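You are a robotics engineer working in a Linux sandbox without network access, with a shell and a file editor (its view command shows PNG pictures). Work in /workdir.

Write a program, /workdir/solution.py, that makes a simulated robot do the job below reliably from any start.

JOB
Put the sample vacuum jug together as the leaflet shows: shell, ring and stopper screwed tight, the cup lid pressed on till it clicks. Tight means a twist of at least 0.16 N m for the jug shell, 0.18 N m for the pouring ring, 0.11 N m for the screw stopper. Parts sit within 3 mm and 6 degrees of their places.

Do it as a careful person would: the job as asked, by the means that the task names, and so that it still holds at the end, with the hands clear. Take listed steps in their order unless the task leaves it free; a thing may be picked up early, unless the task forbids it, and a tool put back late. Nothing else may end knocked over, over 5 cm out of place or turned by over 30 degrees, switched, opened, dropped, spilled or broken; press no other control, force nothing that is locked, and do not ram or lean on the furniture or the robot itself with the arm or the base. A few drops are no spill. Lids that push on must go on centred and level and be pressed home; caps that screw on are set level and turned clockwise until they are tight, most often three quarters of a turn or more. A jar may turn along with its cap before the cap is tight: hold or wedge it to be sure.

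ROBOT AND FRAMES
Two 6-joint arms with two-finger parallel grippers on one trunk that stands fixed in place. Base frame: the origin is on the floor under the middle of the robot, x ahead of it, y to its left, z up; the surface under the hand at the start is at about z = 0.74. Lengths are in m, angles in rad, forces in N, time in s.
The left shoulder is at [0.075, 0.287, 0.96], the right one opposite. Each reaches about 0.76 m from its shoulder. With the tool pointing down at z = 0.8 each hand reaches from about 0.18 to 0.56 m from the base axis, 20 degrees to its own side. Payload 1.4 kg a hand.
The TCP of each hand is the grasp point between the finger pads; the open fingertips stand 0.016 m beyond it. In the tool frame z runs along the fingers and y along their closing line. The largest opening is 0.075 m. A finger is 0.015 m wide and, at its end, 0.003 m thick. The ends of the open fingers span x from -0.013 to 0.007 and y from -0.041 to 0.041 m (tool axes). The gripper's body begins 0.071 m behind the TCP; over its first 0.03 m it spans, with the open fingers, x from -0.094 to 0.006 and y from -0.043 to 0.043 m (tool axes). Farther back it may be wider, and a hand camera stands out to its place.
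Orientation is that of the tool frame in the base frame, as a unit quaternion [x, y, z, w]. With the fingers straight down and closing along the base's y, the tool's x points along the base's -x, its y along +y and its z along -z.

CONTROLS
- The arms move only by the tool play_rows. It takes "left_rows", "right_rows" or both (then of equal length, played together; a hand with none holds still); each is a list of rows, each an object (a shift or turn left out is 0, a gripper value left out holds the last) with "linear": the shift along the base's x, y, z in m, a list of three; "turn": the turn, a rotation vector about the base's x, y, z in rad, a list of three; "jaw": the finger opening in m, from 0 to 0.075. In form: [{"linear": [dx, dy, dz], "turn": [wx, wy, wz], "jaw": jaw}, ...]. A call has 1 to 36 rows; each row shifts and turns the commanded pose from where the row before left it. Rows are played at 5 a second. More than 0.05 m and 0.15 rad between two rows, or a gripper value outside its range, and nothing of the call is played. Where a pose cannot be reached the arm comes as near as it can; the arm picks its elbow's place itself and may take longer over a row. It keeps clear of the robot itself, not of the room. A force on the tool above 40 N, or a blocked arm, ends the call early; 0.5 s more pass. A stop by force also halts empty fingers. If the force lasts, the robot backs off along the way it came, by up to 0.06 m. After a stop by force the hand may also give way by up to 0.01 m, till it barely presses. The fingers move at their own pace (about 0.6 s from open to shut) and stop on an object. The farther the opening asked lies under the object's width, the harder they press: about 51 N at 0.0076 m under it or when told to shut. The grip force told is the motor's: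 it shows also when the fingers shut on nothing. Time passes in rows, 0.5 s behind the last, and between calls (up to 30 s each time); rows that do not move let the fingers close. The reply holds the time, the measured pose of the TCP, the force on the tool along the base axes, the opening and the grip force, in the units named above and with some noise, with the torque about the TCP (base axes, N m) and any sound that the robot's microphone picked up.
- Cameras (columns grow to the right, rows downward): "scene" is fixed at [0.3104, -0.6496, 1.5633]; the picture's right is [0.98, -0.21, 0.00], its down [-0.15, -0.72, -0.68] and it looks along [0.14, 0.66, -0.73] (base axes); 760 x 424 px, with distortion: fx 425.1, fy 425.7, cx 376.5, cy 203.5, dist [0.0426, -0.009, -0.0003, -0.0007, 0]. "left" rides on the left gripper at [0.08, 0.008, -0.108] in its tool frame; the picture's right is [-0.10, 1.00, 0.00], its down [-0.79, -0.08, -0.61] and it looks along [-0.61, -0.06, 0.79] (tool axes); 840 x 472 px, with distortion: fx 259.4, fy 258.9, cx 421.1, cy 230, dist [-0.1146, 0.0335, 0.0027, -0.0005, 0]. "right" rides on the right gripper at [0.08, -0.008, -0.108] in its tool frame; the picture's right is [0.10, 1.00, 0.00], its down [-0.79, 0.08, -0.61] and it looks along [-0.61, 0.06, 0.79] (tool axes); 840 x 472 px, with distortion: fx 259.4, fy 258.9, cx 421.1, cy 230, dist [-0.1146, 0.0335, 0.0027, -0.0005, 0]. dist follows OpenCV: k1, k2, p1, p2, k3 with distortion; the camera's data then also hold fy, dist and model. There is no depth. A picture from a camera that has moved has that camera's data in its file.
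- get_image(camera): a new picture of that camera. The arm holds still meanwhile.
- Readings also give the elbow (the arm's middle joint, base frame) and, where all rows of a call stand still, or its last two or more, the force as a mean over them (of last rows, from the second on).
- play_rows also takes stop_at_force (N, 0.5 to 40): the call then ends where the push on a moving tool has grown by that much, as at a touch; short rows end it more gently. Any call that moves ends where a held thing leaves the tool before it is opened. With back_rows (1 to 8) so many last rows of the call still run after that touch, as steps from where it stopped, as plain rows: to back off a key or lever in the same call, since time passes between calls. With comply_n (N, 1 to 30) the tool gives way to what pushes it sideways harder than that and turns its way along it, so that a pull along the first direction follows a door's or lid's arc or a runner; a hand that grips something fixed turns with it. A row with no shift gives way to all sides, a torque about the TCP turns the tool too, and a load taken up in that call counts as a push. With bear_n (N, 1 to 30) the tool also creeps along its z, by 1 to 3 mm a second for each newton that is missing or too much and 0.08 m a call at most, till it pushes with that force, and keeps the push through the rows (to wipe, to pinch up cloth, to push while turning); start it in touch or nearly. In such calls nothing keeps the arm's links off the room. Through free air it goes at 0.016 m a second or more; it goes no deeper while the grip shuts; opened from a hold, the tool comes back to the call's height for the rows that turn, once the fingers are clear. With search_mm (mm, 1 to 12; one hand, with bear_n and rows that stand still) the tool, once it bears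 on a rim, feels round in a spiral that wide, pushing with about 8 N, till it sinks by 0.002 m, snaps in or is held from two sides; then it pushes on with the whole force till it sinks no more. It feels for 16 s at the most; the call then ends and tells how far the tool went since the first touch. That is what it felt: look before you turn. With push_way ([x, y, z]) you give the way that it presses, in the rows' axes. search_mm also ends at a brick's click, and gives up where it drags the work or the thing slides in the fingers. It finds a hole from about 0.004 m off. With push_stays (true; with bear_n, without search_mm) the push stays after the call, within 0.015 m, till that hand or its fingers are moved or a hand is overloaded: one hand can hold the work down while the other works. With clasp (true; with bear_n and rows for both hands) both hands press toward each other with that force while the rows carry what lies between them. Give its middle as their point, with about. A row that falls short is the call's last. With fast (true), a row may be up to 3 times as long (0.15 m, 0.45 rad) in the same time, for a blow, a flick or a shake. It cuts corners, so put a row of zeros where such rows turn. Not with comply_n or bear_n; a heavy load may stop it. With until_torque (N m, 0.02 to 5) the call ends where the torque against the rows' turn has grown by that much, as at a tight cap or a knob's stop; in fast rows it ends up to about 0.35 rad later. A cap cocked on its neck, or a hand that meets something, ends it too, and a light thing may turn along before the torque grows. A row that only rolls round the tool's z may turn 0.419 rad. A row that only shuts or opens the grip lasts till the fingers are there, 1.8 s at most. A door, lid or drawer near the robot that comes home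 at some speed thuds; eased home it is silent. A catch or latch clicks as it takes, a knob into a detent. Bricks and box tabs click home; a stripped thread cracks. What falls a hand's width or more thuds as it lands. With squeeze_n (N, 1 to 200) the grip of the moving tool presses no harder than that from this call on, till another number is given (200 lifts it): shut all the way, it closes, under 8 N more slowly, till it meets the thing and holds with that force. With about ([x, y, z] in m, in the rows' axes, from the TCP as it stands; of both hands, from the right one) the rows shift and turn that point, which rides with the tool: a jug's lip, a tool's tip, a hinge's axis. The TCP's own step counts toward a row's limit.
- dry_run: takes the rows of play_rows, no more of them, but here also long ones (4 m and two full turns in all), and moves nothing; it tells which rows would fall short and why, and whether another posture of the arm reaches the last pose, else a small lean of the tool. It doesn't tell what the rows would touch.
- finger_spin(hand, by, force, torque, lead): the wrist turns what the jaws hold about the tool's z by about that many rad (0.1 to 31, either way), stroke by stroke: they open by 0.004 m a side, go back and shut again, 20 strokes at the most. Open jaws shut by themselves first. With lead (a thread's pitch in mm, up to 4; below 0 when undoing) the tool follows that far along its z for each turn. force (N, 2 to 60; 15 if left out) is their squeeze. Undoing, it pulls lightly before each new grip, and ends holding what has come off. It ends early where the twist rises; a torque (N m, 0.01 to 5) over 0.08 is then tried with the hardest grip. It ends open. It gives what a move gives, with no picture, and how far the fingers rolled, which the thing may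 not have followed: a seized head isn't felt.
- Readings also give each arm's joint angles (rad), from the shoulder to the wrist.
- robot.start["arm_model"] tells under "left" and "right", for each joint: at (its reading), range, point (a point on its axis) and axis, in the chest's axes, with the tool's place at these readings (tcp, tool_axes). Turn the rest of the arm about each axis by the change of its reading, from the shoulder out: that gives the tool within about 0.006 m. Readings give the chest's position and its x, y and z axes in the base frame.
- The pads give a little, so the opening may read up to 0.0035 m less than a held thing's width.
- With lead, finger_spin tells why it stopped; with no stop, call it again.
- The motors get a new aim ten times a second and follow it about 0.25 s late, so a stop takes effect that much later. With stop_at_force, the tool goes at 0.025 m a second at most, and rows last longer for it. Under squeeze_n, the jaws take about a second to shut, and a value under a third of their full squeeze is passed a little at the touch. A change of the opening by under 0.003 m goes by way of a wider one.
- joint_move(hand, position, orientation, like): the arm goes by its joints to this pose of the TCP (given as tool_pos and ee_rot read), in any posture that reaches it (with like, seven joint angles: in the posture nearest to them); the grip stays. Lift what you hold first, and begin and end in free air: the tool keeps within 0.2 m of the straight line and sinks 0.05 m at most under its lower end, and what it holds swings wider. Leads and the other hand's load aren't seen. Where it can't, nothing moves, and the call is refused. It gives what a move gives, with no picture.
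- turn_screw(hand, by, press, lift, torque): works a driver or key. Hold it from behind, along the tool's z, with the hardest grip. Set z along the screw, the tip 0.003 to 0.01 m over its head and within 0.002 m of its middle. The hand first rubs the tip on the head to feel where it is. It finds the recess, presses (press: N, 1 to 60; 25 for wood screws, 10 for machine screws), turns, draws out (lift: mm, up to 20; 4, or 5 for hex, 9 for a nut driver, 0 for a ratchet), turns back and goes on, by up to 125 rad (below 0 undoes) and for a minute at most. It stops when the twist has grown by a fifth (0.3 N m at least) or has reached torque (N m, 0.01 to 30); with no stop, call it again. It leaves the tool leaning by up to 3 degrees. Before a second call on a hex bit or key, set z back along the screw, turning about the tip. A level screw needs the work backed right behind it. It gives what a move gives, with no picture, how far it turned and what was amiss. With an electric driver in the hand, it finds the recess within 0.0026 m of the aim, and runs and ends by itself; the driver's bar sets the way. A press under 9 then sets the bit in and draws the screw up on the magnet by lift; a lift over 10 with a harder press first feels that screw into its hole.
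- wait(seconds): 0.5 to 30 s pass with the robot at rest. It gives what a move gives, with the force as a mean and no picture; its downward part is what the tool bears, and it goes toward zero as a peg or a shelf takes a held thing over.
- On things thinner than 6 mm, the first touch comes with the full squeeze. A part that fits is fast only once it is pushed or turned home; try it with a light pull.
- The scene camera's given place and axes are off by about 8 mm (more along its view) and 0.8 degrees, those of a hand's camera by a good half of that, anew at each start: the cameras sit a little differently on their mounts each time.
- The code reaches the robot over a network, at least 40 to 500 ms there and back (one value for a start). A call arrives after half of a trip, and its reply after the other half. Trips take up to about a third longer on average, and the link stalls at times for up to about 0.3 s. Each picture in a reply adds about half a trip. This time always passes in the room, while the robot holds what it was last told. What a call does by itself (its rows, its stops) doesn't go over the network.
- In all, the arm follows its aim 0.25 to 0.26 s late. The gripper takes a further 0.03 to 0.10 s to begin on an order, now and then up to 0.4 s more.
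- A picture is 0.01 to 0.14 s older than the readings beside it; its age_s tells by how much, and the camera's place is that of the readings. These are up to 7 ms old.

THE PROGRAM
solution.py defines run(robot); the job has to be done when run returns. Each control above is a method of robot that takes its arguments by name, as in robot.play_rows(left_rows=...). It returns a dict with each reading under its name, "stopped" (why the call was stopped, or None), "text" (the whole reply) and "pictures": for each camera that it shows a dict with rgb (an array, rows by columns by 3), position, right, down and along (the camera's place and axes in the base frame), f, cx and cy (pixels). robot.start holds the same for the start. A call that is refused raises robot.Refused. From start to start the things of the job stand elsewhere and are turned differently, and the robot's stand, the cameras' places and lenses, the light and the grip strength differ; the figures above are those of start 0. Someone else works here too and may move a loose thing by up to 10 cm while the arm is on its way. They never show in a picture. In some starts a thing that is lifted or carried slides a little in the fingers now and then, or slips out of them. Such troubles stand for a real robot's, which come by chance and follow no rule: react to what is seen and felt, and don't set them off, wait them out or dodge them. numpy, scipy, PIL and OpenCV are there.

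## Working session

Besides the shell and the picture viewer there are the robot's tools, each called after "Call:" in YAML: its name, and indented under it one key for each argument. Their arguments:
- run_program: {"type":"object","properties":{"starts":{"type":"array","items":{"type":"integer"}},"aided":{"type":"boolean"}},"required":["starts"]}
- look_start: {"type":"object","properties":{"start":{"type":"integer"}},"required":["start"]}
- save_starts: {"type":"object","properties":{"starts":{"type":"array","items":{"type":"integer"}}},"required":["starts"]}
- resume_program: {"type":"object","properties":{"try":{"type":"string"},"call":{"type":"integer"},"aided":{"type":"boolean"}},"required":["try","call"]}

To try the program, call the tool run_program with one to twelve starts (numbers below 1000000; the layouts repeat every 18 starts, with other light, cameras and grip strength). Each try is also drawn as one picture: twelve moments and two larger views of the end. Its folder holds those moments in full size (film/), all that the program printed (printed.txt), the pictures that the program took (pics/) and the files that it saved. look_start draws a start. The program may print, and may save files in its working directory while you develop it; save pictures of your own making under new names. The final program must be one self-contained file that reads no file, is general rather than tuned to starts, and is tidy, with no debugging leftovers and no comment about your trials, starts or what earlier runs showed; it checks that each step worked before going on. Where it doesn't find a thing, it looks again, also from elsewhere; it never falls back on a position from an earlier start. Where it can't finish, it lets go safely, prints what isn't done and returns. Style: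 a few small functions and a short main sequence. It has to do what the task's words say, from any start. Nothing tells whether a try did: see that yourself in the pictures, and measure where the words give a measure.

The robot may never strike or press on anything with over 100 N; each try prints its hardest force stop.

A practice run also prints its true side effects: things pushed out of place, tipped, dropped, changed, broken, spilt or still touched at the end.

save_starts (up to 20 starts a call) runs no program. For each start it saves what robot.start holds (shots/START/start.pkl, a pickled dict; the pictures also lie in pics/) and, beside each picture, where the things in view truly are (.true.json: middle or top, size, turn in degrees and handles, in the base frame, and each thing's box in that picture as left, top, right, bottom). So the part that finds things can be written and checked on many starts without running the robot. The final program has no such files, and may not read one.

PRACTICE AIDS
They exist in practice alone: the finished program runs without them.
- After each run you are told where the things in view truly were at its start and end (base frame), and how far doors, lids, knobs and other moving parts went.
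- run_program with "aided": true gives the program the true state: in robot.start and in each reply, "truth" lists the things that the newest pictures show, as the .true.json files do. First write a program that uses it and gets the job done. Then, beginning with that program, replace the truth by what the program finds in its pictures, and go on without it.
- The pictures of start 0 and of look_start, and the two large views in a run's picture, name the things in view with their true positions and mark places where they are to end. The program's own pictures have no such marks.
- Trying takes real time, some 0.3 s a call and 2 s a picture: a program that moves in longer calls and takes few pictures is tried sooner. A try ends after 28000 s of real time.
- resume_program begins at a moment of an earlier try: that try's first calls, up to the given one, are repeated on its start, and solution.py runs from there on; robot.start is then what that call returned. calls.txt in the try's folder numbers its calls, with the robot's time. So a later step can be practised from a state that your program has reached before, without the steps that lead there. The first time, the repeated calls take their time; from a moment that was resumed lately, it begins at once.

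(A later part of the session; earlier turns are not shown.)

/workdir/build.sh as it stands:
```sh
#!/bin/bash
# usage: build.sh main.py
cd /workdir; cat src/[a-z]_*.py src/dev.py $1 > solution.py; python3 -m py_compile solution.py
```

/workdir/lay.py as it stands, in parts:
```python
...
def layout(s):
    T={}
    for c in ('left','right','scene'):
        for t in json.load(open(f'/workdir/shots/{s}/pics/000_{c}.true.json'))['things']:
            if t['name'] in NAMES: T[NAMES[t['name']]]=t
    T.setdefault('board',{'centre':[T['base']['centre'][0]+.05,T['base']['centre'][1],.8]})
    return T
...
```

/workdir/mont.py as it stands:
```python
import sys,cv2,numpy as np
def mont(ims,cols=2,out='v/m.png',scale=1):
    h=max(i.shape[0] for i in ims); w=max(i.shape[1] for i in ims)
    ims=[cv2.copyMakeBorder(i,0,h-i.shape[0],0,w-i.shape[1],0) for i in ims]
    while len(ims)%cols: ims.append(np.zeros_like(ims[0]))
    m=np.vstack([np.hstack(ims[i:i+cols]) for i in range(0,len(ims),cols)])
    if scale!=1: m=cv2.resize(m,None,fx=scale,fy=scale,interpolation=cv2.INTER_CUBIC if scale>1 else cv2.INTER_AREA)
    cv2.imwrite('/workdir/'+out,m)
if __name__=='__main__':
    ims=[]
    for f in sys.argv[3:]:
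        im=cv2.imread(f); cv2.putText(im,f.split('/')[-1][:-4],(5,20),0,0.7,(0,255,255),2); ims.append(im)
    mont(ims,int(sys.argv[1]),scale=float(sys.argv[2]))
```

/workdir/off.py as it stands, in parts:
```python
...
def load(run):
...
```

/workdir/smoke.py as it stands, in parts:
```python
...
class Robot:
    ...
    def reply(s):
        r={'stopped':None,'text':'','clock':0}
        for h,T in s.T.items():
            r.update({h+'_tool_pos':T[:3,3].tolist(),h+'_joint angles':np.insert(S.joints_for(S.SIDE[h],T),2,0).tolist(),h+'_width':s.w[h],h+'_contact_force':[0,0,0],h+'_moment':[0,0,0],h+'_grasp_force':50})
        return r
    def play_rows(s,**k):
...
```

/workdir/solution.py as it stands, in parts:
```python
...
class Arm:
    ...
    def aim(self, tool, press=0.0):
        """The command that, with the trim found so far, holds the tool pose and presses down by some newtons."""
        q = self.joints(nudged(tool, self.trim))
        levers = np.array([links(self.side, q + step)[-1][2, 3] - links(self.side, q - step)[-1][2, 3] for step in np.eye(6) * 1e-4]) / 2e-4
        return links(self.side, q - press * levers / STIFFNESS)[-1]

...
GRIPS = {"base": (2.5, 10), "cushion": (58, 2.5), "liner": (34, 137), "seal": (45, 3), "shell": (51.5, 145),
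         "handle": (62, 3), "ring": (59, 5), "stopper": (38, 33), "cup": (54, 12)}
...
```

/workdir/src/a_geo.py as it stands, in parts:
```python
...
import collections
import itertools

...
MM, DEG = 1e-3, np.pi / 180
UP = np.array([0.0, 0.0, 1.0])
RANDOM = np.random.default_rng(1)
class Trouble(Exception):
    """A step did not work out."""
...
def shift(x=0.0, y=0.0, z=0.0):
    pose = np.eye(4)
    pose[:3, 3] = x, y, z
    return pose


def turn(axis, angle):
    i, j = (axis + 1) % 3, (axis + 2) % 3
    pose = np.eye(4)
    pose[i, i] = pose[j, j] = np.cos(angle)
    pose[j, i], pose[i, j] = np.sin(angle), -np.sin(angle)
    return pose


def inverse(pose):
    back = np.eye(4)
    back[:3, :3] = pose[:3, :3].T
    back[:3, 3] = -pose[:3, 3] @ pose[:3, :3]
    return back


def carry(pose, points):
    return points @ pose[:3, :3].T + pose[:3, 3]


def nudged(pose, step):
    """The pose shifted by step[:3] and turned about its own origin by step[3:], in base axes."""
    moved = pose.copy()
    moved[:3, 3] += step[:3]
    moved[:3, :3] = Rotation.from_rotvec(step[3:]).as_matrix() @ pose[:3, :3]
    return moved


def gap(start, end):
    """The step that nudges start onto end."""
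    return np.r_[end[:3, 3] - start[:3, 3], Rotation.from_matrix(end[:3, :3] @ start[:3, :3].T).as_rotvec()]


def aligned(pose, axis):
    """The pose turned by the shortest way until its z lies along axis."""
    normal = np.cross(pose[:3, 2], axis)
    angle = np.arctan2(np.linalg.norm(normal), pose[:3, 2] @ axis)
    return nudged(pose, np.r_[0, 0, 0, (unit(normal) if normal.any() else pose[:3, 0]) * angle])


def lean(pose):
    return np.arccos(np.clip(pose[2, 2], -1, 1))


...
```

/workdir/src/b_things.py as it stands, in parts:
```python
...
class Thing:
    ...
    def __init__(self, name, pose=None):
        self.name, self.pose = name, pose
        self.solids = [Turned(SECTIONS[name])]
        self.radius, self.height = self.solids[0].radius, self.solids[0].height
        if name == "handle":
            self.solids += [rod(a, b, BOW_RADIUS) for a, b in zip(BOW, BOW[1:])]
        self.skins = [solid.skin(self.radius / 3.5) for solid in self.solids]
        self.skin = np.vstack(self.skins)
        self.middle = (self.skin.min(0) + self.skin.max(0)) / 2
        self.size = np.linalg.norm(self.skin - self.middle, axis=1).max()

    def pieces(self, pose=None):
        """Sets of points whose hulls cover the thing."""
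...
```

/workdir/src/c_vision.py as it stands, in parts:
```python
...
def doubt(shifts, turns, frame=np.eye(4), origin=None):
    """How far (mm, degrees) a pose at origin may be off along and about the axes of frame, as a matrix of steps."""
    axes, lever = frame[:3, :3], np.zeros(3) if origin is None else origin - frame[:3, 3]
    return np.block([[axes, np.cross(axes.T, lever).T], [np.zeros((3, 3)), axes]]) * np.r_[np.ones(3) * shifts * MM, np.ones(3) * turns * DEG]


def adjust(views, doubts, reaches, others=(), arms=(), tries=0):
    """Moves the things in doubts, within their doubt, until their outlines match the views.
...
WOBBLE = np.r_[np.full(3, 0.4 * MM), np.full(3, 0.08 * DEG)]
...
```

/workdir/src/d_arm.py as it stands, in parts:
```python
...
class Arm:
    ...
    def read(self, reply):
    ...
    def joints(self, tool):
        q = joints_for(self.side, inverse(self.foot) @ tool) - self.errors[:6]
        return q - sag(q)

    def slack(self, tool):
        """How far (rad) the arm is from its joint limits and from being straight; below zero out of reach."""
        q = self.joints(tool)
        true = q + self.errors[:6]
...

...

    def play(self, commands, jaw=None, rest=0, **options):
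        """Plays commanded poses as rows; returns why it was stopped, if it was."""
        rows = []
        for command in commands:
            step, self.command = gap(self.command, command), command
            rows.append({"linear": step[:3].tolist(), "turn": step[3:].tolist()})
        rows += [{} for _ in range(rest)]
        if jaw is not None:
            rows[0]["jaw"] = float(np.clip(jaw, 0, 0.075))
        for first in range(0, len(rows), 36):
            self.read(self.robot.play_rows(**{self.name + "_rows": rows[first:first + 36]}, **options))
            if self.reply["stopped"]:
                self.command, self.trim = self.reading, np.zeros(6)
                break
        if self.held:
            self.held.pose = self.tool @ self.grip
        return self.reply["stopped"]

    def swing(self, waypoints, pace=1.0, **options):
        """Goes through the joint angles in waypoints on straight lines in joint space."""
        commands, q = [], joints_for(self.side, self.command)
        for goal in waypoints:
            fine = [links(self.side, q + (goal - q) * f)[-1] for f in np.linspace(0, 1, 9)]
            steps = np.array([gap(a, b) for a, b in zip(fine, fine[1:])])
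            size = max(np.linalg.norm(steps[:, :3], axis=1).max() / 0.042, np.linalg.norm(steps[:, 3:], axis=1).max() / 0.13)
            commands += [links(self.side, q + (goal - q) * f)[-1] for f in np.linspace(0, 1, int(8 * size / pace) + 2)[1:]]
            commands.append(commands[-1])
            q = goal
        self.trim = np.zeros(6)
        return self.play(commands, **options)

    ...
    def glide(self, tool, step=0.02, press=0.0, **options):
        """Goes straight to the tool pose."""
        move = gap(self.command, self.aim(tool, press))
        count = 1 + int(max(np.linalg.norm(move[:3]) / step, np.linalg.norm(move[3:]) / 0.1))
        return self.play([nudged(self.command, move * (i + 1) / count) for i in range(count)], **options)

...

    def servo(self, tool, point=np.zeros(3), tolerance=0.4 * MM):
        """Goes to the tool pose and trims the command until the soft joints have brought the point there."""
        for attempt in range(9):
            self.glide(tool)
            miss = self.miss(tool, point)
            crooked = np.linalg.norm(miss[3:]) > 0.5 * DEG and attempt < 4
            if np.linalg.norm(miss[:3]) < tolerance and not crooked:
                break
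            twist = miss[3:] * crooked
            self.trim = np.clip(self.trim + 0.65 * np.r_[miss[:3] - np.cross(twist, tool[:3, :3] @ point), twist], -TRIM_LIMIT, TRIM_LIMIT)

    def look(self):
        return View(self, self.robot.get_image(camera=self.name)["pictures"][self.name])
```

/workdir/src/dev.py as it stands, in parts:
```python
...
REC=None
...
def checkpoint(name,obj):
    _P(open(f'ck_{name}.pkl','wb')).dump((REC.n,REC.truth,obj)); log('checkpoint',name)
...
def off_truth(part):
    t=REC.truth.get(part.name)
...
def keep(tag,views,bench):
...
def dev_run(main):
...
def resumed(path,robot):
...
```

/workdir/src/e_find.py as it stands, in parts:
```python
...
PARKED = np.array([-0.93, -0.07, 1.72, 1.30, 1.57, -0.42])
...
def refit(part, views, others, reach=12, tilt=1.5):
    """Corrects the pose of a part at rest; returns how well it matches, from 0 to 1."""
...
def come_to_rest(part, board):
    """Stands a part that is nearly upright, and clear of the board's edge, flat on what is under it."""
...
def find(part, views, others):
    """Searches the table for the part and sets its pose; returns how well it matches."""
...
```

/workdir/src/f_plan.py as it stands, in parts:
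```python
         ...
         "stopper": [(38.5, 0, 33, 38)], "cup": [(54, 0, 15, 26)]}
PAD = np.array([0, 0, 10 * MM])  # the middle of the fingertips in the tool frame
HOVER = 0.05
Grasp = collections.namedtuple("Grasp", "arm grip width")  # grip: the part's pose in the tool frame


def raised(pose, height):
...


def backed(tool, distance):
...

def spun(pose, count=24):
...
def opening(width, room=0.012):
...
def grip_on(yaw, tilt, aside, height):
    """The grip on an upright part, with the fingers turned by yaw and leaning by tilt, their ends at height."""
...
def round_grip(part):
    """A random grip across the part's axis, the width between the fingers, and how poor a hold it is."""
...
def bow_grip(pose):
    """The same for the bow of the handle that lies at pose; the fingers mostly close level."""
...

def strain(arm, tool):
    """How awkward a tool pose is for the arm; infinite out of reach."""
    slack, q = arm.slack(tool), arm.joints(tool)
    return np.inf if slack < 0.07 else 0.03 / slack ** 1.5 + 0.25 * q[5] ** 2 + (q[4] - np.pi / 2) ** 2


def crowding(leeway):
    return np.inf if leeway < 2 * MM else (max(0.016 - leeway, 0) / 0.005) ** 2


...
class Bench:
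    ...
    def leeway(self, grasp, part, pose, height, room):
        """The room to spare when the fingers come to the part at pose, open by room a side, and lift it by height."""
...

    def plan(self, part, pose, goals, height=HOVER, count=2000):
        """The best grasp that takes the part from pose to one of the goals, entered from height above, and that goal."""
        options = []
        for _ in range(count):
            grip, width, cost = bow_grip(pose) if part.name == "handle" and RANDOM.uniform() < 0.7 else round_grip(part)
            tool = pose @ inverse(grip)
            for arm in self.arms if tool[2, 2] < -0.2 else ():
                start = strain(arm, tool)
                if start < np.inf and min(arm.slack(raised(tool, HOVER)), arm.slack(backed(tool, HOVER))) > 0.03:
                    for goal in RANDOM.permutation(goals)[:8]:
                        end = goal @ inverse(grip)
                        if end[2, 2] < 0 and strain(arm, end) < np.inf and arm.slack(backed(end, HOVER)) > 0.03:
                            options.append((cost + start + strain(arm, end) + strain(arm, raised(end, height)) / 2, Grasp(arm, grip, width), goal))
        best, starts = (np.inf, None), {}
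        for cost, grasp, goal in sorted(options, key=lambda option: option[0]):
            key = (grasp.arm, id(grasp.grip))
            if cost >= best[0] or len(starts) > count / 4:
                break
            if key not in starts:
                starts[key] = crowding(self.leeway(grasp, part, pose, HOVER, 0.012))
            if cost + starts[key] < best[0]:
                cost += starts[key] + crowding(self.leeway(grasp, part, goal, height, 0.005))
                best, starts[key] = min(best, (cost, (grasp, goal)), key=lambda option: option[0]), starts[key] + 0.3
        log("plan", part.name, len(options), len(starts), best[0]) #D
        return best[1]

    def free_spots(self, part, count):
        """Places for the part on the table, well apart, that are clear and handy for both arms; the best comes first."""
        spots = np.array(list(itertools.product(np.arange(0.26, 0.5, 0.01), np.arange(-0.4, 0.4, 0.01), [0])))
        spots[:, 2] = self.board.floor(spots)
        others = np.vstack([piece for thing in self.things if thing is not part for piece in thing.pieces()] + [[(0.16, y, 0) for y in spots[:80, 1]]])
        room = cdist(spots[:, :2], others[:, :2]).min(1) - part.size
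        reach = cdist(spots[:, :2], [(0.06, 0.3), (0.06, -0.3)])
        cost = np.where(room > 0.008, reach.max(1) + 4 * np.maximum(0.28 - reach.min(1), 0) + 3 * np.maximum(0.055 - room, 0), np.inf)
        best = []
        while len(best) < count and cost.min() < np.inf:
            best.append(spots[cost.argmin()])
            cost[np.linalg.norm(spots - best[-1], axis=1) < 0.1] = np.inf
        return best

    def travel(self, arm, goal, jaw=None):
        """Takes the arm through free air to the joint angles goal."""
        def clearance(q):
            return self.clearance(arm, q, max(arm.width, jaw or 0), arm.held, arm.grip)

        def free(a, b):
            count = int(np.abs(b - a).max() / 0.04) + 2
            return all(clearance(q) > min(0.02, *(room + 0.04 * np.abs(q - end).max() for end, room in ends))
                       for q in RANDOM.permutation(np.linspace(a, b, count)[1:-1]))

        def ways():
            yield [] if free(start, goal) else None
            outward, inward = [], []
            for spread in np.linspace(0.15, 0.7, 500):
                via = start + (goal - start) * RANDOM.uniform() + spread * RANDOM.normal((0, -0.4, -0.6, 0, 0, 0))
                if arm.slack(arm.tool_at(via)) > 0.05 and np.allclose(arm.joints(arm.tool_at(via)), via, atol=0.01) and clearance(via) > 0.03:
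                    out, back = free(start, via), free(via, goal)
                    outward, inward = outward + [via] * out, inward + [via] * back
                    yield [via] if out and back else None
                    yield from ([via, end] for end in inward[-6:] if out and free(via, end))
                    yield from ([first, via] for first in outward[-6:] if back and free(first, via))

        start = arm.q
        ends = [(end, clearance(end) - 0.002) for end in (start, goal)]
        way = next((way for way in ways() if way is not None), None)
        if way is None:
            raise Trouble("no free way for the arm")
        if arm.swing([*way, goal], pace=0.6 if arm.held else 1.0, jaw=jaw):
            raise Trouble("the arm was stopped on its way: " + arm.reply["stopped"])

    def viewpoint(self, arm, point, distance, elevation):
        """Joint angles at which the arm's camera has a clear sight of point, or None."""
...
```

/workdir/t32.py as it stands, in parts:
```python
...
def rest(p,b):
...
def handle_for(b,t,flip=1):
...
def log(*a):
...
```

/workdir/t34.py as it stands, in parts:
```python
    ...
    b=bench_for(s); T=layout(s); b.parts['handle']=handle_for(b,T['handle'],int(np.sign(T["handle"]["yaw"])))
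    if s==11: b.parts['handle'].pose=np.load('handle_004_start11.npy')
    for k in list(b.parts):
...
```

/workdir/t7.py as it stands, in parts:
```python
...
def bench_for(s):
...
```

```bash
cd /workdir && cat > src/g_work.py <<'E'
# ---------------------------------------------------------------- picking and placing

# For each part, in the leaflet's order: what it goes on and its foot's height over that one's foot; then how far
# above that seat it passes the rim that guides it, and where it comes to rest before it is screwed or pressed (mm).
SEATS = {"cushion": ("base", 3.3, 5, 0), "liner": ("base", 11.7, 5, 0), "seal": ("liner", 124.6, 35, 0), "shell": ("base", 9.5, 12.5, 6),
         "handle": ("shell", 138.3, 29.5, 0), "ring": ("shell", 150.7, 17, 5), "stopper": ("ring", 0, 29.5, 5), "cup": ("ring", 20, 9.5, 3)}
PROBES = [(0, 0)] * 2 + [(r * MM * np.cos(2.4 * i), r * MM * np.sin(2.4 * i)) for i, r in enumerate(np.linspace(0.8, 2.6, 14))]
HANDLE_RESTS = [turn(1, 19 * DEG) @ turn(0, side * 91 * DEG) for side in (1, -1)] + [turn(1, -43.7 * DEG)]
SEEN = 0.25  # the least match at which a thing counts as seen where it is expected


def measure(bench, arm, target=None, reach=10):
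    """Measures in one picture how the part lies in the fingers and, if given, where the target is; returns the target's match."""
    part, view, best = arm.held, arm.look(), (-1, None, None)
    view.doubt, starts = WOBBLE / 10, [(thing, thing.pose) for thing in (part, target) if thing]
    for looseness in (1, 3):
        for thing, thing.pose in starts:
            doubts = {part: doubt(np.array([1.5, 1, 1.5]) * looseness, np.array([1.5, 2, 1.5]) * looseness, arm.tool @ shift(*PAD), part.pose[:3, 3])}
        if target:
            doubts[target] = doubt((reach / 3, reach / 3, reach / 4), (0.3, 0.3, 0))
        match = adjust([view], doubts, (reach * looseness ** 0.7, 4, 2.5), bench.things, tries=200 * looseness)
        best = max(best, (match[part] - 0.02 * looseness, match, [(thing, thing.pose) for thing in doubts]), key=lambda found: found[0])
        if match[part] > 0.45:
            break
    for thing, thing.pose in best[2]:
        log(" measure", thing.name, round(best[1][thing], 2), gap(dict(starts)[thing], thing.pose) / np.repeat([MM, DEG], 3), "off truth", off_truth(thing)) #D
    keep("measure_" + part.name, [view], bench) #D
    arm.grip = inverse(arm.tool) @ part.pose
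    if best[0] < 0.15:
        raise Trouble(f"the {part.name} is not seen in the fingers")
    return best[1].get(target)


def pick(bench, part, grasp):
    """Takes the part in the fingers and lifts it."""
    arm, grip, width = grasp
    bench.travel(arm, arm.joints(backed(part.pose @ inverse(grip), HOVER)), jaw=opening(width))
    view, expected = arm.look(), part.pose
    match = refit(part, [view], bench.things)
    keep("hover_" + part.name, [view], bench) #D
    log("pick", part.name, arm.name, "width", width, "tilt", round(180 - lean(part.pose @ inverse(grip)) / DEG), "match", round(match, 2), "moved", gap(expected, part.pose) / np.repeat([MM, DEG], 3), "off truth", off_truth(part)) #D
    if match < SEEN or bench.leeway(grasp, part, part.pose, HOVER, 0.012) < -5 * MM:
        part.pose = expected
        raise Trouble(f"the {part.name} is not where it was")
    tool = part.pose @ inverse(grip)
    arm.servo(backed(tool, 0.025), PAD, 1.5 * MM)
    miss = arm.servo(tool, PAD, 0.8 * MM, 5 * MM)
    log(" at grasp", miss / np.repeat([MM, DEG], 3), arm.force, arm.trim / np.repeat([MM, DEG], 3)) #D
    if np.linalg.norm(miss[:3]) > 6 * MM:
        raise Trouble(f"the fingers do not get to the {part.name}")
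    arm.play([], jaw=0, rest=1)
    log(" closed", arm.width, arm.miss(tool, PAD) / np.repeat([MM, DEG], 3), arm.force) #D
    if not max(width - 4.5 * MM, 0.5 * MM) < arm.width < width + 3 * MM:
        raise Trouble(f"the fingers have not shut on the {part.name}")
    arm.held, arm.grip = part, inverse(arm.tool) @ part.pose
    arm.glide(raised(tool, HOVER), step=0.012)
    measure(bench, arm)


def release(arm):
    """Opens the fingers and draws the hand back."""
    arm.glide(arm.tool)
    arm.held = None
    arm.play([], jaw=opening(arm.width, 0.006), rest=2)
    arm.glide(backed(arm.tool, HOVER))


def sink(arm, goal, rim=-1.0, give=5.5 * MM):
    """Lowers the held part towards goal until it rests on something; returns how far above goal it is.

    It is kept centred on the way, most carefully at the height of the rim that it has to pass.
    """
    tool, point = goal @ inverse(arm.grip), arm.grip[:3, 3]
    miss = arm.miss(tool, point)
    height, pauses = -miss[2], 6
    while -miss[2] - height < give and height > -0.015:
        at_rim = -2 * MM < -miss[2] - rim < 5 * MM and -miss[2] - height < 3.5 * MM
        if at_rim and np.hypot(*miss[:2]) > 0.5 * MM and pauses:
            pauses -= 1
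        else:
            height -= 1.5 * MM if at_rim else np.clip(max(-miss[2] - rim, min(rim + miss[2], -miss[2])) / 4, 2 * MM, 5 * MM)
        arm.glide(raised(tool, height))
        miss = arm.miss(tool, point)
        log("  sink", round(height / MM, 1), miss / np.repeat([MM, DEG], 3), arm.force, arm.moment) #D
        if -miss[2] - height < 3.5 * MM:
            arm.trim[:2] += 0.5 * miss[:2]
    return -miss[2]


def set_down(bench, arm, goal):
    """Puts the held part down on the table at goal and notes how it has come to lie."""
    part = arm.held
    bench.travel(arm, arm.joints(raised(goal @ inverse(arm.grip), HOVER)))
    measure(bench, arm)
    arm.servo(raised(goal @ inverse(arm.grip), 0.01), arm.grip[:3, 3], 1.5 * MM)
    sink(arm, goal)
    release(arm)
    match = refit(part, [arm.look()], bench.things, tilt=3)
    log("set down", part.name, round(match, 2), off_truth(part)) #D
    if match < SEEN:
        raise Trouble(f"the {part.name} has not stayed where it was put")
    come_to_rest(part, bench.board)
    bench.travel(arm, PARKED)


def resting_poses(bench, part, spots=3):
    """Poses in which the part can be put down within easy reach."""
    poses = []
    for spot in bench.free_spots(part, spots):
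        for attitude in HANDLE_RESTS if part.name == "handle" else [np.eye(4)]:
            lying = attitude @ shift(*-part.middle)
            poses += [pose @ lying for pose in spun(shift(*spot - carry(lying, part.skin)[:, 2].min() * UP), 12)]
    return np.array(poses)


def fetch(bench, part, goals, height=HOVER):
    """Picks the part up so that it can go to one of the goals, first moving it nearer if need be; returns the arm and that goal."""
    for _ in range(3):
        way = bench.plan(part, part.pose, goals, height, limit=4.5)
        if not way:
            stops = resting_poses(bench, part)
            if part.name == "handle":
                stops = [pose for pose in RANDOM.permutation(stops)[:40] if bench.plan(part, pose, goals, height, (500,), 4.5)]
            relay = bench.plan(part, part.pose, stops)
            if not relay:
                break
            pick(bench, part, relay[0])
            set_down(bench, relay[0].arm, relay[1])
            continue
        pick(bench, part, way[0])
        return way[0].arm, way[1]
    raise Trouble(f"the {part.name} is out of reach")


def seat_of(bench, part):
    """The upright pose in which the part sits on the jug, turned as it is now."""
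    target, height, lead, _ = SEATS[part.name]
    pose = aligned(part.pose, UP)
    pose[:3, 3] = carry(bench.parts[target].pose, np.array([0, 0, height + lead]) * MM) - lead * MM * UP
    return pose


def headroom(bench, part):
    """How far above its seat the part clears the jug."""
    top = max(thing.pose[2, 3] + thing.height for thing in bench.jug)
    return top - seat_of(bench, part)[2, 3] + 0.015


def align(bench, arm, target, reach):
    """Measures the held part against a part of the jug; returns whether that one was seen."""
    before = target.pose
    seen = measure(bench, arm, target, reach) > SEEN
    measured, target.pose = target.pose, before
    if seen:
        bench.move_jug(target, measured)
    return seen


def offer(bench, arm, goal):
    """Brings the held part over the jug and lowers it, centred, until it rests on its seat."""
    def hover(height, tolerance):
        arm.servo(raised(seat_of(bench, part), height) @ inverse(arm.grip), arm.grip[:3, 3], tolerance)

    part = arm.held
    target, (lead, rest) = bench.parts[SEATS[part.name][0]], np.array(SEATS[part.name][2:]) * MM
    bench.travel(arm, arm.joints(raised(goal @ inverse(arm.grip), headroom(bench, part) + 0.015)))
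    if not align(bench, arm, bench.parts["liner"] if part.name == "shell" else target, 12):
        raise Trouble("the jug is not where it was")
    if headroom(bench, part) > lead + 0.02:
        hover(headroom(bench, part) - 0.008, 1 * MM)
    for attempt, offset in enumerate(PROBES):
        hover(lead + 0.011, 1 * MM)
        if attempt % 4 < 2:
            align(bench, arm, target, 5)
        left = sink(arm, shift(*offset) @ seat_of(bench, part), lead)
        log(" rests", part.name, attempt, left / MM) #D
        if left < min((lead + rest) / 2, rest + 5 * MM):
            return
    raise Trouble(f"the {part.name} does not go on")


E
python3 - <<'E'
s=open('src/f_plan.py').read()
a=s.index('    def plan('); b=s.index('    def free_spots(')
s=s[:a]+'''    def options(self, part, pose, goals, height, count):
        """Grasps that are in reach both at pose and at one of the goals, with that goal and their cost."""
        for _ in range(count):
            grip, width, cost = bow_grip(pose) if part.name == "handle" and RANDOM.uniform() < 0.7 else round_grip(part)
            tool = pose @ inverse(grip)
            for arm in self.arms if tool[2, 2] < -0.2 else ():
                start = strain(arm, tool)
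                if start < np.inf and min(arm.slack(raised(tool, HOVER)), arm.slack(backed(tool, HOVER))) > 0.03:
                    for goal in RANDOM.permutation(goals)[:8]:
                        end = goal @ inverse(grip)
                        if end[2, 2] < -0.2 and strain(arm, end) < np.inf and arm.slack(backed(end, HOVER)) > 0.03:
                            yield cost + start + strain(arm, end) + strain(arm, raised(end, height)) / 2, Grasp(arm, grip, width), goal

    def plan(self, part, pose, goals, height=HOVER, counts=(2000, 6000, 25000), limit=np.inf):
        """The best grasp that takes the part from pose to one of the goals, entered from height above, and that goal.

        More and more grasps are tried until one is good; None if none costs less than limit.
        """
        best = limit, None
        for count in counts:
            starts = {}
            for cost, grasp, goal in sorted(self.options(part, pose, goals, height, count), key=lambda option: option[0]):
                key = (grasp.arm, id(grasp.grip))
                if cost >= best[0]:
                    break
                if key not in starts:
                    starts[key] = crowding(self.leeway(grasp, part, pose, HOVER, 0.012))
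                if cost + starts[key] < best[0]:
                    cost += starts[key] + crowding(self.leeway(grasp, part, goal, height, 0.006))
                    best, starts[key] = min(best, (cost, (grasp, goal)), key=lambda option: option[0]), starts[key] + 0.3
            if len(counts) > 1: log("plan", part.name, count, len(starts), round(best[0], 2)) #D
            if best[0] < 3:
                break
        return best[1]

    def move_jug(self, member, pose):
        """Notes that one part of the jug stands at pose; the others go along."""
        step = shift(*(pose - member.pose)[:3, 3])
        for thing in self.jug:
            thing.pose = pose if thing is member else step @ thing.pose

'''+s[b:]
open('src/f_plan.py','w').write(s)
s=open('src/d_arm.py').read()
a=s.index('    def play('); b=s.index('    def swing(')
s=s[:a]+'''    def play(self, commands, jaw=None, rest=0):
        """Plays commanded poses as rows, then some rows at rest."""
        rows = []
        for command in commands:
            step, self.command = gap(self.command, command), command
            rows.append({"linear": step[:3].tolist(), "turn": step[3:].tolist()})
        rows += [{} for _ in range(rest)]
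        if jaw is not None:
            rows[0]["jaw"] = float(np.clip(jaw, 0, 0.075))
        for first in range(0, len(rows), 36):
            self.read(self.robot.play_rows(**{self.name + "_rows": rows[first:first + 36]}))
            if self.held:
                self.held.pose = self.tool @ self.grip
            if self.reply["stopped"]:
                self.command, self.trim = self.reading, np.zeros(6)
                raise Trouble(f"the {self.name} arm was stopped: {self.reply['stopped']}")

'''+s[b:]
s=s.replace("        return self.play(commands, **options)","        self.play(commands, **options)").replace("        return self.play([nudged","        self.play([nudged")
a=s.index('    def servo('); b=s.index('    def look(')
s=s[:a]+'''    def servo(self, tool, point, tolerance, limit=0.02):
        """Goes to the tool pose and trims the command, by limit at most, until the point is there; returns the miss."""
        bounds = self.trim + np.outer([-1, 1], np.repeat([limit, limit / 0.2], 3))
        for attempt in range(9):
            self.glide(tool)
            miss = self.miss(tool, point)
            crooked = np.linalg.norm(miss[3:]) > 0.5 * DEG and attempt < 4
            if np.linalg.norm(miss[:3]) < tolerance and not crooked or attempt == 8:
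                return miss
            twist = miss[3:] * crooked
            self.trim = np.clip(self.trim + 0.65 * np.r_[miss[:3] - np.cross(twist, tool[:3, :3] @ point), twist], *bounds)

'''+s[b:]
import re
s=re.sub(r"TRIM_LIMIT = .*\n","",s)
open('src/d_arm.py','w').write(s)
s=open('src/f_plan.py').read()
s=s.replace('''        if arm.swing([*way, goal], pace=0.6 if arm.held else 1.0, jaw=jaw):
            raise Trouble("the arm was stopped on its way: " + arm.reply["stopped"])
''','''        arm.swing([*way, goal], pace=0.6 if arm.held else 1.0, jaw=jaw)
''')
open('src/f_plan.py','w').write(s)
E
cat > t37.py <<'E'
from t32 import *
import off
off.log=lambda *a: print('   ',*a) if a[0]=='plan' else None
for spec in sys.argv[1:]:
    s,n=spec.split(':'); s=int(s)
    b=bench_for(s); T=layout(s); b.parts['handle']=handle_for(b,T['handle'],int(np.sign(T['handle']['yaw'])))
    if s==11: b.parts['handle'].pose=np.load('handle_004_start11.npy')
    base=b.parts['base']; base.pose=shift(*b.free_spots(base,1)[0]); b.jug.append(base)
    for k in list(SEATS)[:list(SEATS).index(n)]: p=b.parts[k]; p.pose=shift(*seat_of(b,p)[:3,3]); b.jug.append(p)
    def pick(bench,part,g): print('  pick',part.name,g.arm.name,'tilt',round(180-lean(part.pose@inverse(g.grip))/DEG),'w',g.width,'leeway',round(b.leeway(g,part,part.pose,HOVER,.012),3)); g.arm.held=part
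    def set_down(bench,arm,goal): print('  down',carry(goal,arm.held.middle),round(lean(goal)/DEG)); arm.held.pose=goal
    off.pick=pick; off.set_down=set_down
    t0=time.time(); print(spec); p=b.parts[n]
    try: arm,goal=fetch(b,p,spun(seat_of(b,p)),headroom(b,p))
    except Trouble as e: print('  TROUBLE',e)
    print('  time',round(time.time()-t0),flush=True)
E
export OMP_NUM_THREADS=1; time (python3 t37.py 0:handle 1:handle 11:handle 14:ring > /tmp/a.txt 2>&1 & python3 t37.py 8:handle 16:handle 12:liner 16:cup 5:stopper > /tmp/b.txt 2>&1; wait); cat /tmp/a.txt /tmp/b.txt
```

```text
0:handle
    plan handle 2000 0 4.5
    plan handle 6000 0 4.5
    plan handle 25000 0 4.5
    plan handle 2000 62 inf
    plan handle 6000 18 3.12
    plan handle 25000 92 3.12
  pick handle right tilt 51 w 0.0116 leeway 0.021
  down [ 0.49  -0.1    0.772] 91
    plan handle 2000 174 4.42
    plan handle 6000 195 3.53
    plan handle 25000 811 3.53
  pick handle right tilt 40 w 0.0116 leeway 0.025
  time 89
1:handle
    plan handle 2000 0 4.5
    plan handle 6000 0 4.5
    plan handle 25000 0 4.5
    plan handle 2000 51 inf
    plan handle 6000 124 inf
    plan handle 25000 491 inf
  TROUBLE the handle is out of reach
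  time 56
11:handle
    plan handle 2000 0 4.5
    plan handle 6000 0 4.5
    plan handle 25000 0 4.5
    plan handle 2000 123 inf
    plan handle 6000 374 10.96
    plan handle 25000 1167 6.05
  pick handle left tilt 31 w 0.0116 leeway 0.023
  down [0.26  0.39  0.763] 91
    plan handle 2000 3 1.36
  pick handle left tilt 43 w 0.062 leeway 0.058
  time 63
14:ring
    plan ring 2000 141 4.5
    plan ring 6000 521 4.5
    plan ring 25000 1965 4.21
  pick ring right tilt 26 w 0.044 leeway 0.011
  time 22
8:handle
    plan handle 2000 0 4.5
    plan handle 6000 0 4.5
    plan handle 25000 0 4.5
    plan handle 2000 51 inf
    plan handle 6000 172 inf
    plan handle 25000 812 inf
  TROUBLE the handle is out of reach
  time 58
16:handle
    plan handle 2000 13 4.5
    plan handle 6000 46 4.5
    plan handle 25000 156 4.5
    plan handle 2000 8 1.91
  pick handle right tilt 49 w 0.0116 leeway 0.016
  down [0.49  0.17  0.762] 44
    plan handle 2000 1 0.68
  pick handle left tilt 23 w 0.062 leeway 0.079
  time 45
12:liner
    plan liner 2000 0 4.5
    plan liner 6000 0 4.5
    plan liner 25000 0 4.5
    plan liner 2000 0 inf
    plan liner 6000 0 inf
    plan liner 25000 0 inf
  TROUBLE the liner is out of reach
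  time 15
16:cup
    plan cup 2000 132 4.22
    plan cup 6000 361 4.22
    plan cup 25000 1491 4.15
  pick cup left tilt 49 w 0.054 leeway 0.009
  time 24
5:stopper
    plan stopper 2000 2 0.34
  pick stopper right tilt 22 w 0.0385 leeway 0.019
  time 4
real	3m52.624s
user	6m12.400s
sys	0m5.682s
```

```bash
cd /workdir && python3 - <<'E'
s=open('src/f_plan.py').read()
a=s.index('    def options('); b=s.index('    def move_jug(')
s=s[:a]+'''    def grasps(self, part, pose, count):
        """Of some random grasps, those that are in reach at pose, with their cost."""
        for _ in range(count):
            grip, width, cost = bow_grip(pose) if part.name == "handle" and RANDOM.uniform() < 0.7 else round_grip(part)
            tool = pose @ inverse(grip)
            for arm in self.arms if tool[2, 2] < -0.2 else ():
                effort = strain(arm, tool, HOVER)
                if effort < np.inf:
                    yield cost + effort, Grasp(arm, grip, width)

    def plan(self, part, pose, goals, height=HOVER, counts=(2000, 6000, 30000), limit=np.inf, onward=lambda index: 0):
        """The cheapest way, if any costs less than limit, to take the part from pose to one of the goals.

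        The goal is entered from height above, and onward tells the cost of going on from it. More and more
        grasps are tried until one is good.
        """
        best = Way(limit, None, None)
        for count in counts:
            tried = 0
            for start, grasp in sorted(self.grasps(part, pose, count), key=lambda option: option[0]):
                if start >= best.cost or tried > count ** 0.5:
                    break
                ends = [strain(grasp.arm, goal @ inverse(grasp.grip), height) for goal in goals] if len(goals) < 30 else [0]
                if start + min(ends) < best.cost and (start := start + crowding(self.leeway(grasp, part, pose, HOVER, 0.012))) < best.cost:
                    tried += 1
                    for end, index in sorted((strain(grasp.arm, goal @ inverse(grasp.grip), height), i) for i, goal in enumerate(goals)):
                        cost = start + end
                        if cost < best.cost and (cost := cost + crowding(self.leeway(grasp, part, goals[index], height, 0.006))) < best.cost:
                            best = min(best, Way(cost + onward(index), grasp, goals[index]), key=lambda way: way.cost)
            if len(counts) > 1: log("plan", part.name, count, tried, round(best.cost, 2)) #D
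            if best.cost < 3:
                break
        return best

'''+s[b:]
a=s.index('def strain('); b=s.index('def crowding(')
s=s[:a]+'''def strain(arm, tool, height=0.0):
    """How awkward a tool pose is for the arm; infinite if it, or the way to it from height above, is out of reach."""
    slack, q = arm.slack(tool), arm.joints(tool)
    if slack < 0.07 or height and min(arm.slack(raised(tool, height + 0.015)), arm.slack(backed(tool, HOVER))) < 0.03:
        return np.inf
    return 0.03 / slack ** 1.5 + 0.25 * q[5] ** 2 + (q[4] - np.pi / 2) ** 2


'''+s[b:]
s=s.replace("in the tool frame\n\n\ndef raised",'in the tool frame\nWay = collections.namedtuple("Way", "cost grasp goal")\n\n\ndef raised')
s=s.replace("np.arange(0.26, 0.5, 0.01), np.arange(-0.4, 0.4, 0.01)","np.arange(0.26, 0.56, 0.01), np.arange(-0.4, 0.6, 0.01)").replace("for y in spots[:80, 1]]","for y in spots[:100, 1]]")
s=s.replace("room = cdist(spots[:, :2], others[:, :2]).min(1) - part.size","room = cdist(spots[:, :2], others[:, :2]).min(1) - part.spread")
open('src/f_plan.py','w').write(s)
s=open('src/b_things.py').read()
s=s.replace("        self.size = np.linalg.norm(self.skin - self.middle, axis=1).max()\n","        self.size = np.linalg.norm(self.skin - self.middle, axis=1).max()\n        self.spread = self.size if name == \"handle\" else self.radius\n")
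open('src/b_things.py','w').write(s)
s=open('src/g_work.py').read()
a=s.index('def fetch('); b=s.index('def seat_of(')
s=s[:a]+'''def fetch(bench, part, goals, height=HOVER):
    """Picks the part up so that it can go to one of the goals, first putting it elsewhere if that helps; returns the way."""
    for _ in range(3):
        way = bench.plan(part, part.pose, goals, height)
        if way.cost > 3.5:
            stops = resting_poses(bench, part)
            onward = functools.cache(lambda index: 1 + bench.plan(part, stops[index], goals, height, (400,), 6).cost)
            relay = bench.plan(part, part.pose, stops, limit=way.cost, onward=onward)
            if relay.grasp:
                pick(bench, part, relay.grasp)
                set_down(bench, relay.grasp.arm, relay.goal)
                continue
        if way.grasp:
            pick(bench, part, way.grasp)
            return way
    raise Trouble(f"the {part.name} is out of reach")


'''+s[b:]
s=s.replace("def resting_poses(bench, part, spots=3):","def resting_poses(bench, part):").replace("bench.free_spots(part, spots)","bench.free_spots(part, 10)")
open('src/g_work.py','w').write(s)
s=open('src/a_geo.py').read()
s=s.replace("import itertools","import functools\nimport itertools")
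open('src/a_geo.py','w').write(s)
E
sed -i 's/try: arm,goal=fetch/try: way=fetch/' t37.py
export OMP_NUM_THREADS=1; time (timeout 560 python3 t37.py 1:handle 14:ring 0:handle > /tmp/a.txt 2>&1 & timeout 560 python3 t37.py 12:liner 8:handle 7:cup > /tmp/b.txt 2>&1; wait); cat /tmp/a.txt /tmp/b.txt
```

```text
1:handle
    plan handle 2000 0 inf
    plan handle 6000 0 inf
    plan handle 30000 0 inf
    plan handle 2000 0 inf
    plan handle 6000 2 inf
    plan handle 30000 2 inf
    plan handle 2000 0 inf
    plan handle 6000 0 inf
    plan handle 30000 0 inf
    plan handle 2000 0 inf
    plan handle 6000 2 inf
    plan handle 30000 5 inf
    plan handle 2000 0 inf
    plan handle 6000 0 inf
    plan handle 30000 0 inf
    plan handle 2000 0 inf
    plan handle 6000 2 inf
    plan handle 30000 3 inf
  TROUBLE the handle is out of reach
  time 91
14:ring
    plan ring 2000 1 7.41
    plan ring 6000 2 6.03
    plan ring 30000 1 4.61
    plan ring 2000 0 4.61
    plan ring 6000 0 4.61
    plan ring 30000 0 4.61
  pick ring right tilt 27 w 0.044 leeway 0.009
  time 43
0:handle
    plan handle 2000 0 inf
    plan handle 6000 0 inf
    plan handle 30000 0 inf
    plan handle 2000 2 7.64
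    plan handle 6000 2 7.64
    plan handle 30000 10 7.28
  pick handle right tilt 44 w 0.0116 leeway 0.013
  down [0.53  0.    0.772] 91
    plan handle 2000 3 2.73
  pick handle left tilt 58 w 0.062 leeway 0.034
  time 54
12:liner
    plan liner 2000 0 inf
    plan liner 6000 0 inf
    plan liner 30000 0 inf
    plan liner 2000 4 8.5
    plan liner 6000 16 8.45
    plan liner 30000 91 8.45
  pick liner left tilt 62 w 0.0345 leeway 0.019
  down [ 0.33 -0.24  0.82] 0
    plan liner 2000 1 0.16
  pick liner right tilt 11 w 0.0345 leeway 0.083
  time 16
8:handle
    plan handle 2000 0 inf
    plan handle 6000 0 inf
    plan handle 30000 0 inf
    plan handle 2000 0 inf
    plan handle 6000 1 inf
    plan handle 30000 1 inf
    plan handle 2000 0 inf
    plan handle 6000 0 inf
    plan handle 30000 0 inf
    plan handle 2000 0 inf
    plan handle 6000 2 15.55
    plan handle 30000 5 11.9
  pick handle right tilt 39 w 0.0116 leeway 0.008
  down [0.56  0.1   0.772] 91
    plan handle 2000 6 3.86
    plan handle 6000 5 3.23
    plan handle 30000 2 3.14
  pick handle left tilt 38 w 0.062 leeway 0.137
  time 85
7:cup
    plan cup 2000 1 0.18
  pick cup left tilt 21 w 0.054 leeway 0.018
  time 1
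real	3m11.991s
user	4m46.018s
sys	0m8.012s
```

```bash
cd /workdir && python3 - <<'E'
s=open('src/g_work.py').read()
s=s.replace('''        for attitude in HANDLE_RESTS if part.name == "handle" else [np.eye(4)]:
            lying = attitude @ shift(*-part.middle)
            poses += [pose @ lying for pose in spun(shift(*spot - carry(lying, part.skin)[:, 2].min() * UP), 12)]''','''        for attitude in HANDLE_RESTS if part.name == "handle" else [np.eye(4)]:
            lying = attitude @ shift(*-part.middle)
            poses += [pose @ lying for pose in spun(shift(*spot + (4 * MM - carry(lying, part.skin)[:, 2].min()) * UP), 12)]''')
s+='''# ---------------------------------------------------------------- screwing and pressing

TIGHT = {"shell": 0.16, "ring": 0.18, "stopper": 0.11}  # N m
MOST_PRESS = 34.0  # N


def overhead(bench, part, yaw):
    """The tool pose that holds the part on the jug from straight above."""
    return shift(*part.pose[:2, 3], seat_of(bench, part)[2, 3]) @ inverse(grip_on(yaw, 0, 0, (GRIPS[part.name][0][2] + 2) * MM))


def widest_stroke(bench, part):
    """The arm that best turns the part from above, and the yaws at which its stroke begins and ends."""
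    strokes = []
    for arm in bench.arms:
        def free(yaw):
            tool = overhead(bench, part, yaw)
            distances = bench.distances(arm, arm.joints(tool), 0.075)
            return strain(arm, tool, 0.02) < 1.5 and all(distance > 0.012 for thing, distance in distances.items() if thing not in bench.jug)

        strokes += [(arm, list(yaws)) for good, yaws in itertools.groupby(np.arange(220, -220, -10) * DEG, free) if good]
    arm, yaws = max(strokes, key=lambda stroke: len(stroke[1]), default=(None, []))
    if len(yaws) < 7:
        raise Trouble(f"there is no room to turn the {part.name}")
    spare = max(0, len(yaws) - 19) // 2
    return arm, yaws[spare], yaws[-1 - spare]


def screw(bench, part):
    """Turns the part clockwise, stroke by stroke, until it is tight.

    The jug is held by pressing it on the table: the harder the part turns, the harder it is pressed.
    """
    arm, first, last = widest_stroke(bench, part)
    width, wanted = GRIPS[part.name][0][0] * MM, TIGHT[part.name] + 0.11
    bench.travel(arm, arm.joints(raised(overhead(bench, part, first), 0.035)), jaw=opening(width, 0.008))
    press, idle, twists = 10.0, [], []
    for _ in range(9):
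        before = part.pose
        match = refit(part, [arm.look()], bench.things, 6, 0.3)
        log("stroke", arm.name, first / DEG, last / DEG, round(match, 2), gap(before, part.pose)[:3] / MM, off_truth(part), [(n, REC.truth[n]["centre"], REC.truth[n]["yaw"]) for n in (part.name, "base") if n in REC.truth]) #D
        measured, part.pose = shift(*part.pose[:2, 3], before[2, 3]), before
        if match < SEEN:
            raise Trouble(f"the {part.name} is not where it was")
        bench.move_jug(part, measured)
        arm.servo(overhead(bench, part, first), PAD, 0.8 * MM)
        for yaw in first - np.array([4, 8, 12]) * DEG:
            arm.glide(overhead(bench, part, yaw))
            idle.append(arm.moment[2])
        arm.play([], jaw=0, rest=1)
        if abs(arm.width + MM - width) > 4 * MM:
            raise Trouble(f"the fingers have not shut on the {part.name}")
        done = False
        while yaw > last and not done:
            arm.glide(overhead(bench, part, yaw), 0.008, press) if not twists or twists[-1] is None else None
            twists = [twist for twist in twists if twist is not None]
            yaw -= (4 if twists and twists[-1] > 0.07 else 12) * DEG
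            arm.glide(overhead(bench, part, yaw), 0.008, press)
            twists.append(arm.moment[2] - np.mean(idle))
            log("  turn", round(yaw / DEG), press, round(twists[-1], 3), arm.miss(overhead(bench, part, yaw), PAD) / np.repeat([MM, DEG], 3), arm.force, sound(arm)) #D
            twist = np.mean(twists[-3:])
            done = twist > wanted or twists[-1] > wanted + 0.1 or press == MOST_PRESS and len(twists) > 5
            if min(twists[-3:]) > 0.05 and len(twists) > 3 and press < MOST_PRESS and twist > 0.08:
                press, twists = min(press + 8, MOST_PRESS), twists[-1:]
        twists.append(None)
        arm.glide(nudged(arm.tool, np.zeros(6)), 0.008)
        arm.play([], jaw=opening(width, 0.006), rest=1)
        if done:
            break
        arm.play([arm.aim(overhead(bench, part, back)) for back in np.arange(yaw, first, 0.13)])
    log("screwed", part.name, done, twist, np.mean(idle)) #D
    arm.glide(raised(arm.tool, HOVER))
    if not done or twist < TIGHT[part.name] + 0.03:
        raise Trouble(f"the {part.name} does not come tight")
    part.pose = seat_of(bench, part)


def press_home(arm):
    """Presses the held part down, harder and harder, until it clicks."""
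    tool = aligned(arm.held.pose, UP) @ inverse(arm.grip)
    for press in np.arange(6, MOST_PRESS + 1, 4):
        arm.glide(tool, 0.008, press)
        log("  press", press, arm.miss(tool, PAD) / np.repeat([MM, DEG], 3), arm.force, sound(arm)) #D
        if "click" in arm.reply["text"]:
            return
    raise Trouble(f"the {arm.held.name} does not click")


'''
open('src/g_work.py','w').write(s)
s=open('src/dev.py').read()
s+='''def sound(arm): return [l for l in arm.reply['text'].split('\\n') if not l.startswith(('left','right','chest','clock'))]
'''
open('src/dev.py','w').write(s)
E
cat > e10.py <<'E'
def main(robot):
    bench=resumed('/workdir/runs/011_start25/ck_screwed.pkl',robot); arm=bench.arms[0]
    arm.glide(raised(arm.tool,HOVER)); shell=bench.parts['shell']; shell.pose=seat_of(bench,shell)
    screw(bench,shell)
    for a in bench.arms: bench.travel(a,PARKED)
    h=bench.parts['handle']; c=carry(h.pose,h.middle); arm=bench.arms[1]; views=[]
    for el in (0.8,1.2):
        bench.travel(arm,bench.viewpoint(arm,c,0.25,el)); views.append(arm.look())
    log('find',find(h,views,[t for t in bench.things if t is not h]),off_truth(h)); bench.travel(arm,PARKED)
    checkpoint('tight',bench)
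    for n in ('handle','ring','stopper','cup'):
        part=bench.parts[n]
        way=fetch(bench,part,spun(seat_of(bench,part)),headroom(bench,part)); arm=way.grasp.arm
        offer(bench,arm,way.goal)
        checkpoint(n+'_on',bench)
        if n=='cup': press_home(arm)
        release(arm); bench.jug.append(part)
        vs=[arm.look()]; log('check',refit(part,vs,bench.things),off_truth(part),REC.truth[n]['centre'],REC.truth['base']['centre'],gap(seat_of(bench,part),part.pose)/np.repeat([MM,DEG],3)); keep('done_'+n,vs,bench)
        bench.travel(arm,PARKED)
        if n in TIGHT:
            screw(bench,part)
            for a in bench.arms: bench.travel(a,PARKED)
        checkpoint(n,bench)
run=dev_run(main)
E
./build.sh e10.py && python3 smoke.py 011_start25 230 8; tail -3 runs/011_start25/calls.txt
```

```text
EXC
13
  File "/workdir/solution.py", line 1444, in main
    screw(bench,shell)
    ~~~~~^^^^^^^^^^^^^
  File "/workdir/solution.py", line 1294, in screw
    raise Trouble(f"the {part.name} is not where it was")
solution.Trouble: the shell is not where it was


472 566.6 s play_rows
473 566.7 s get_image
474 571.5 s play_rows
```

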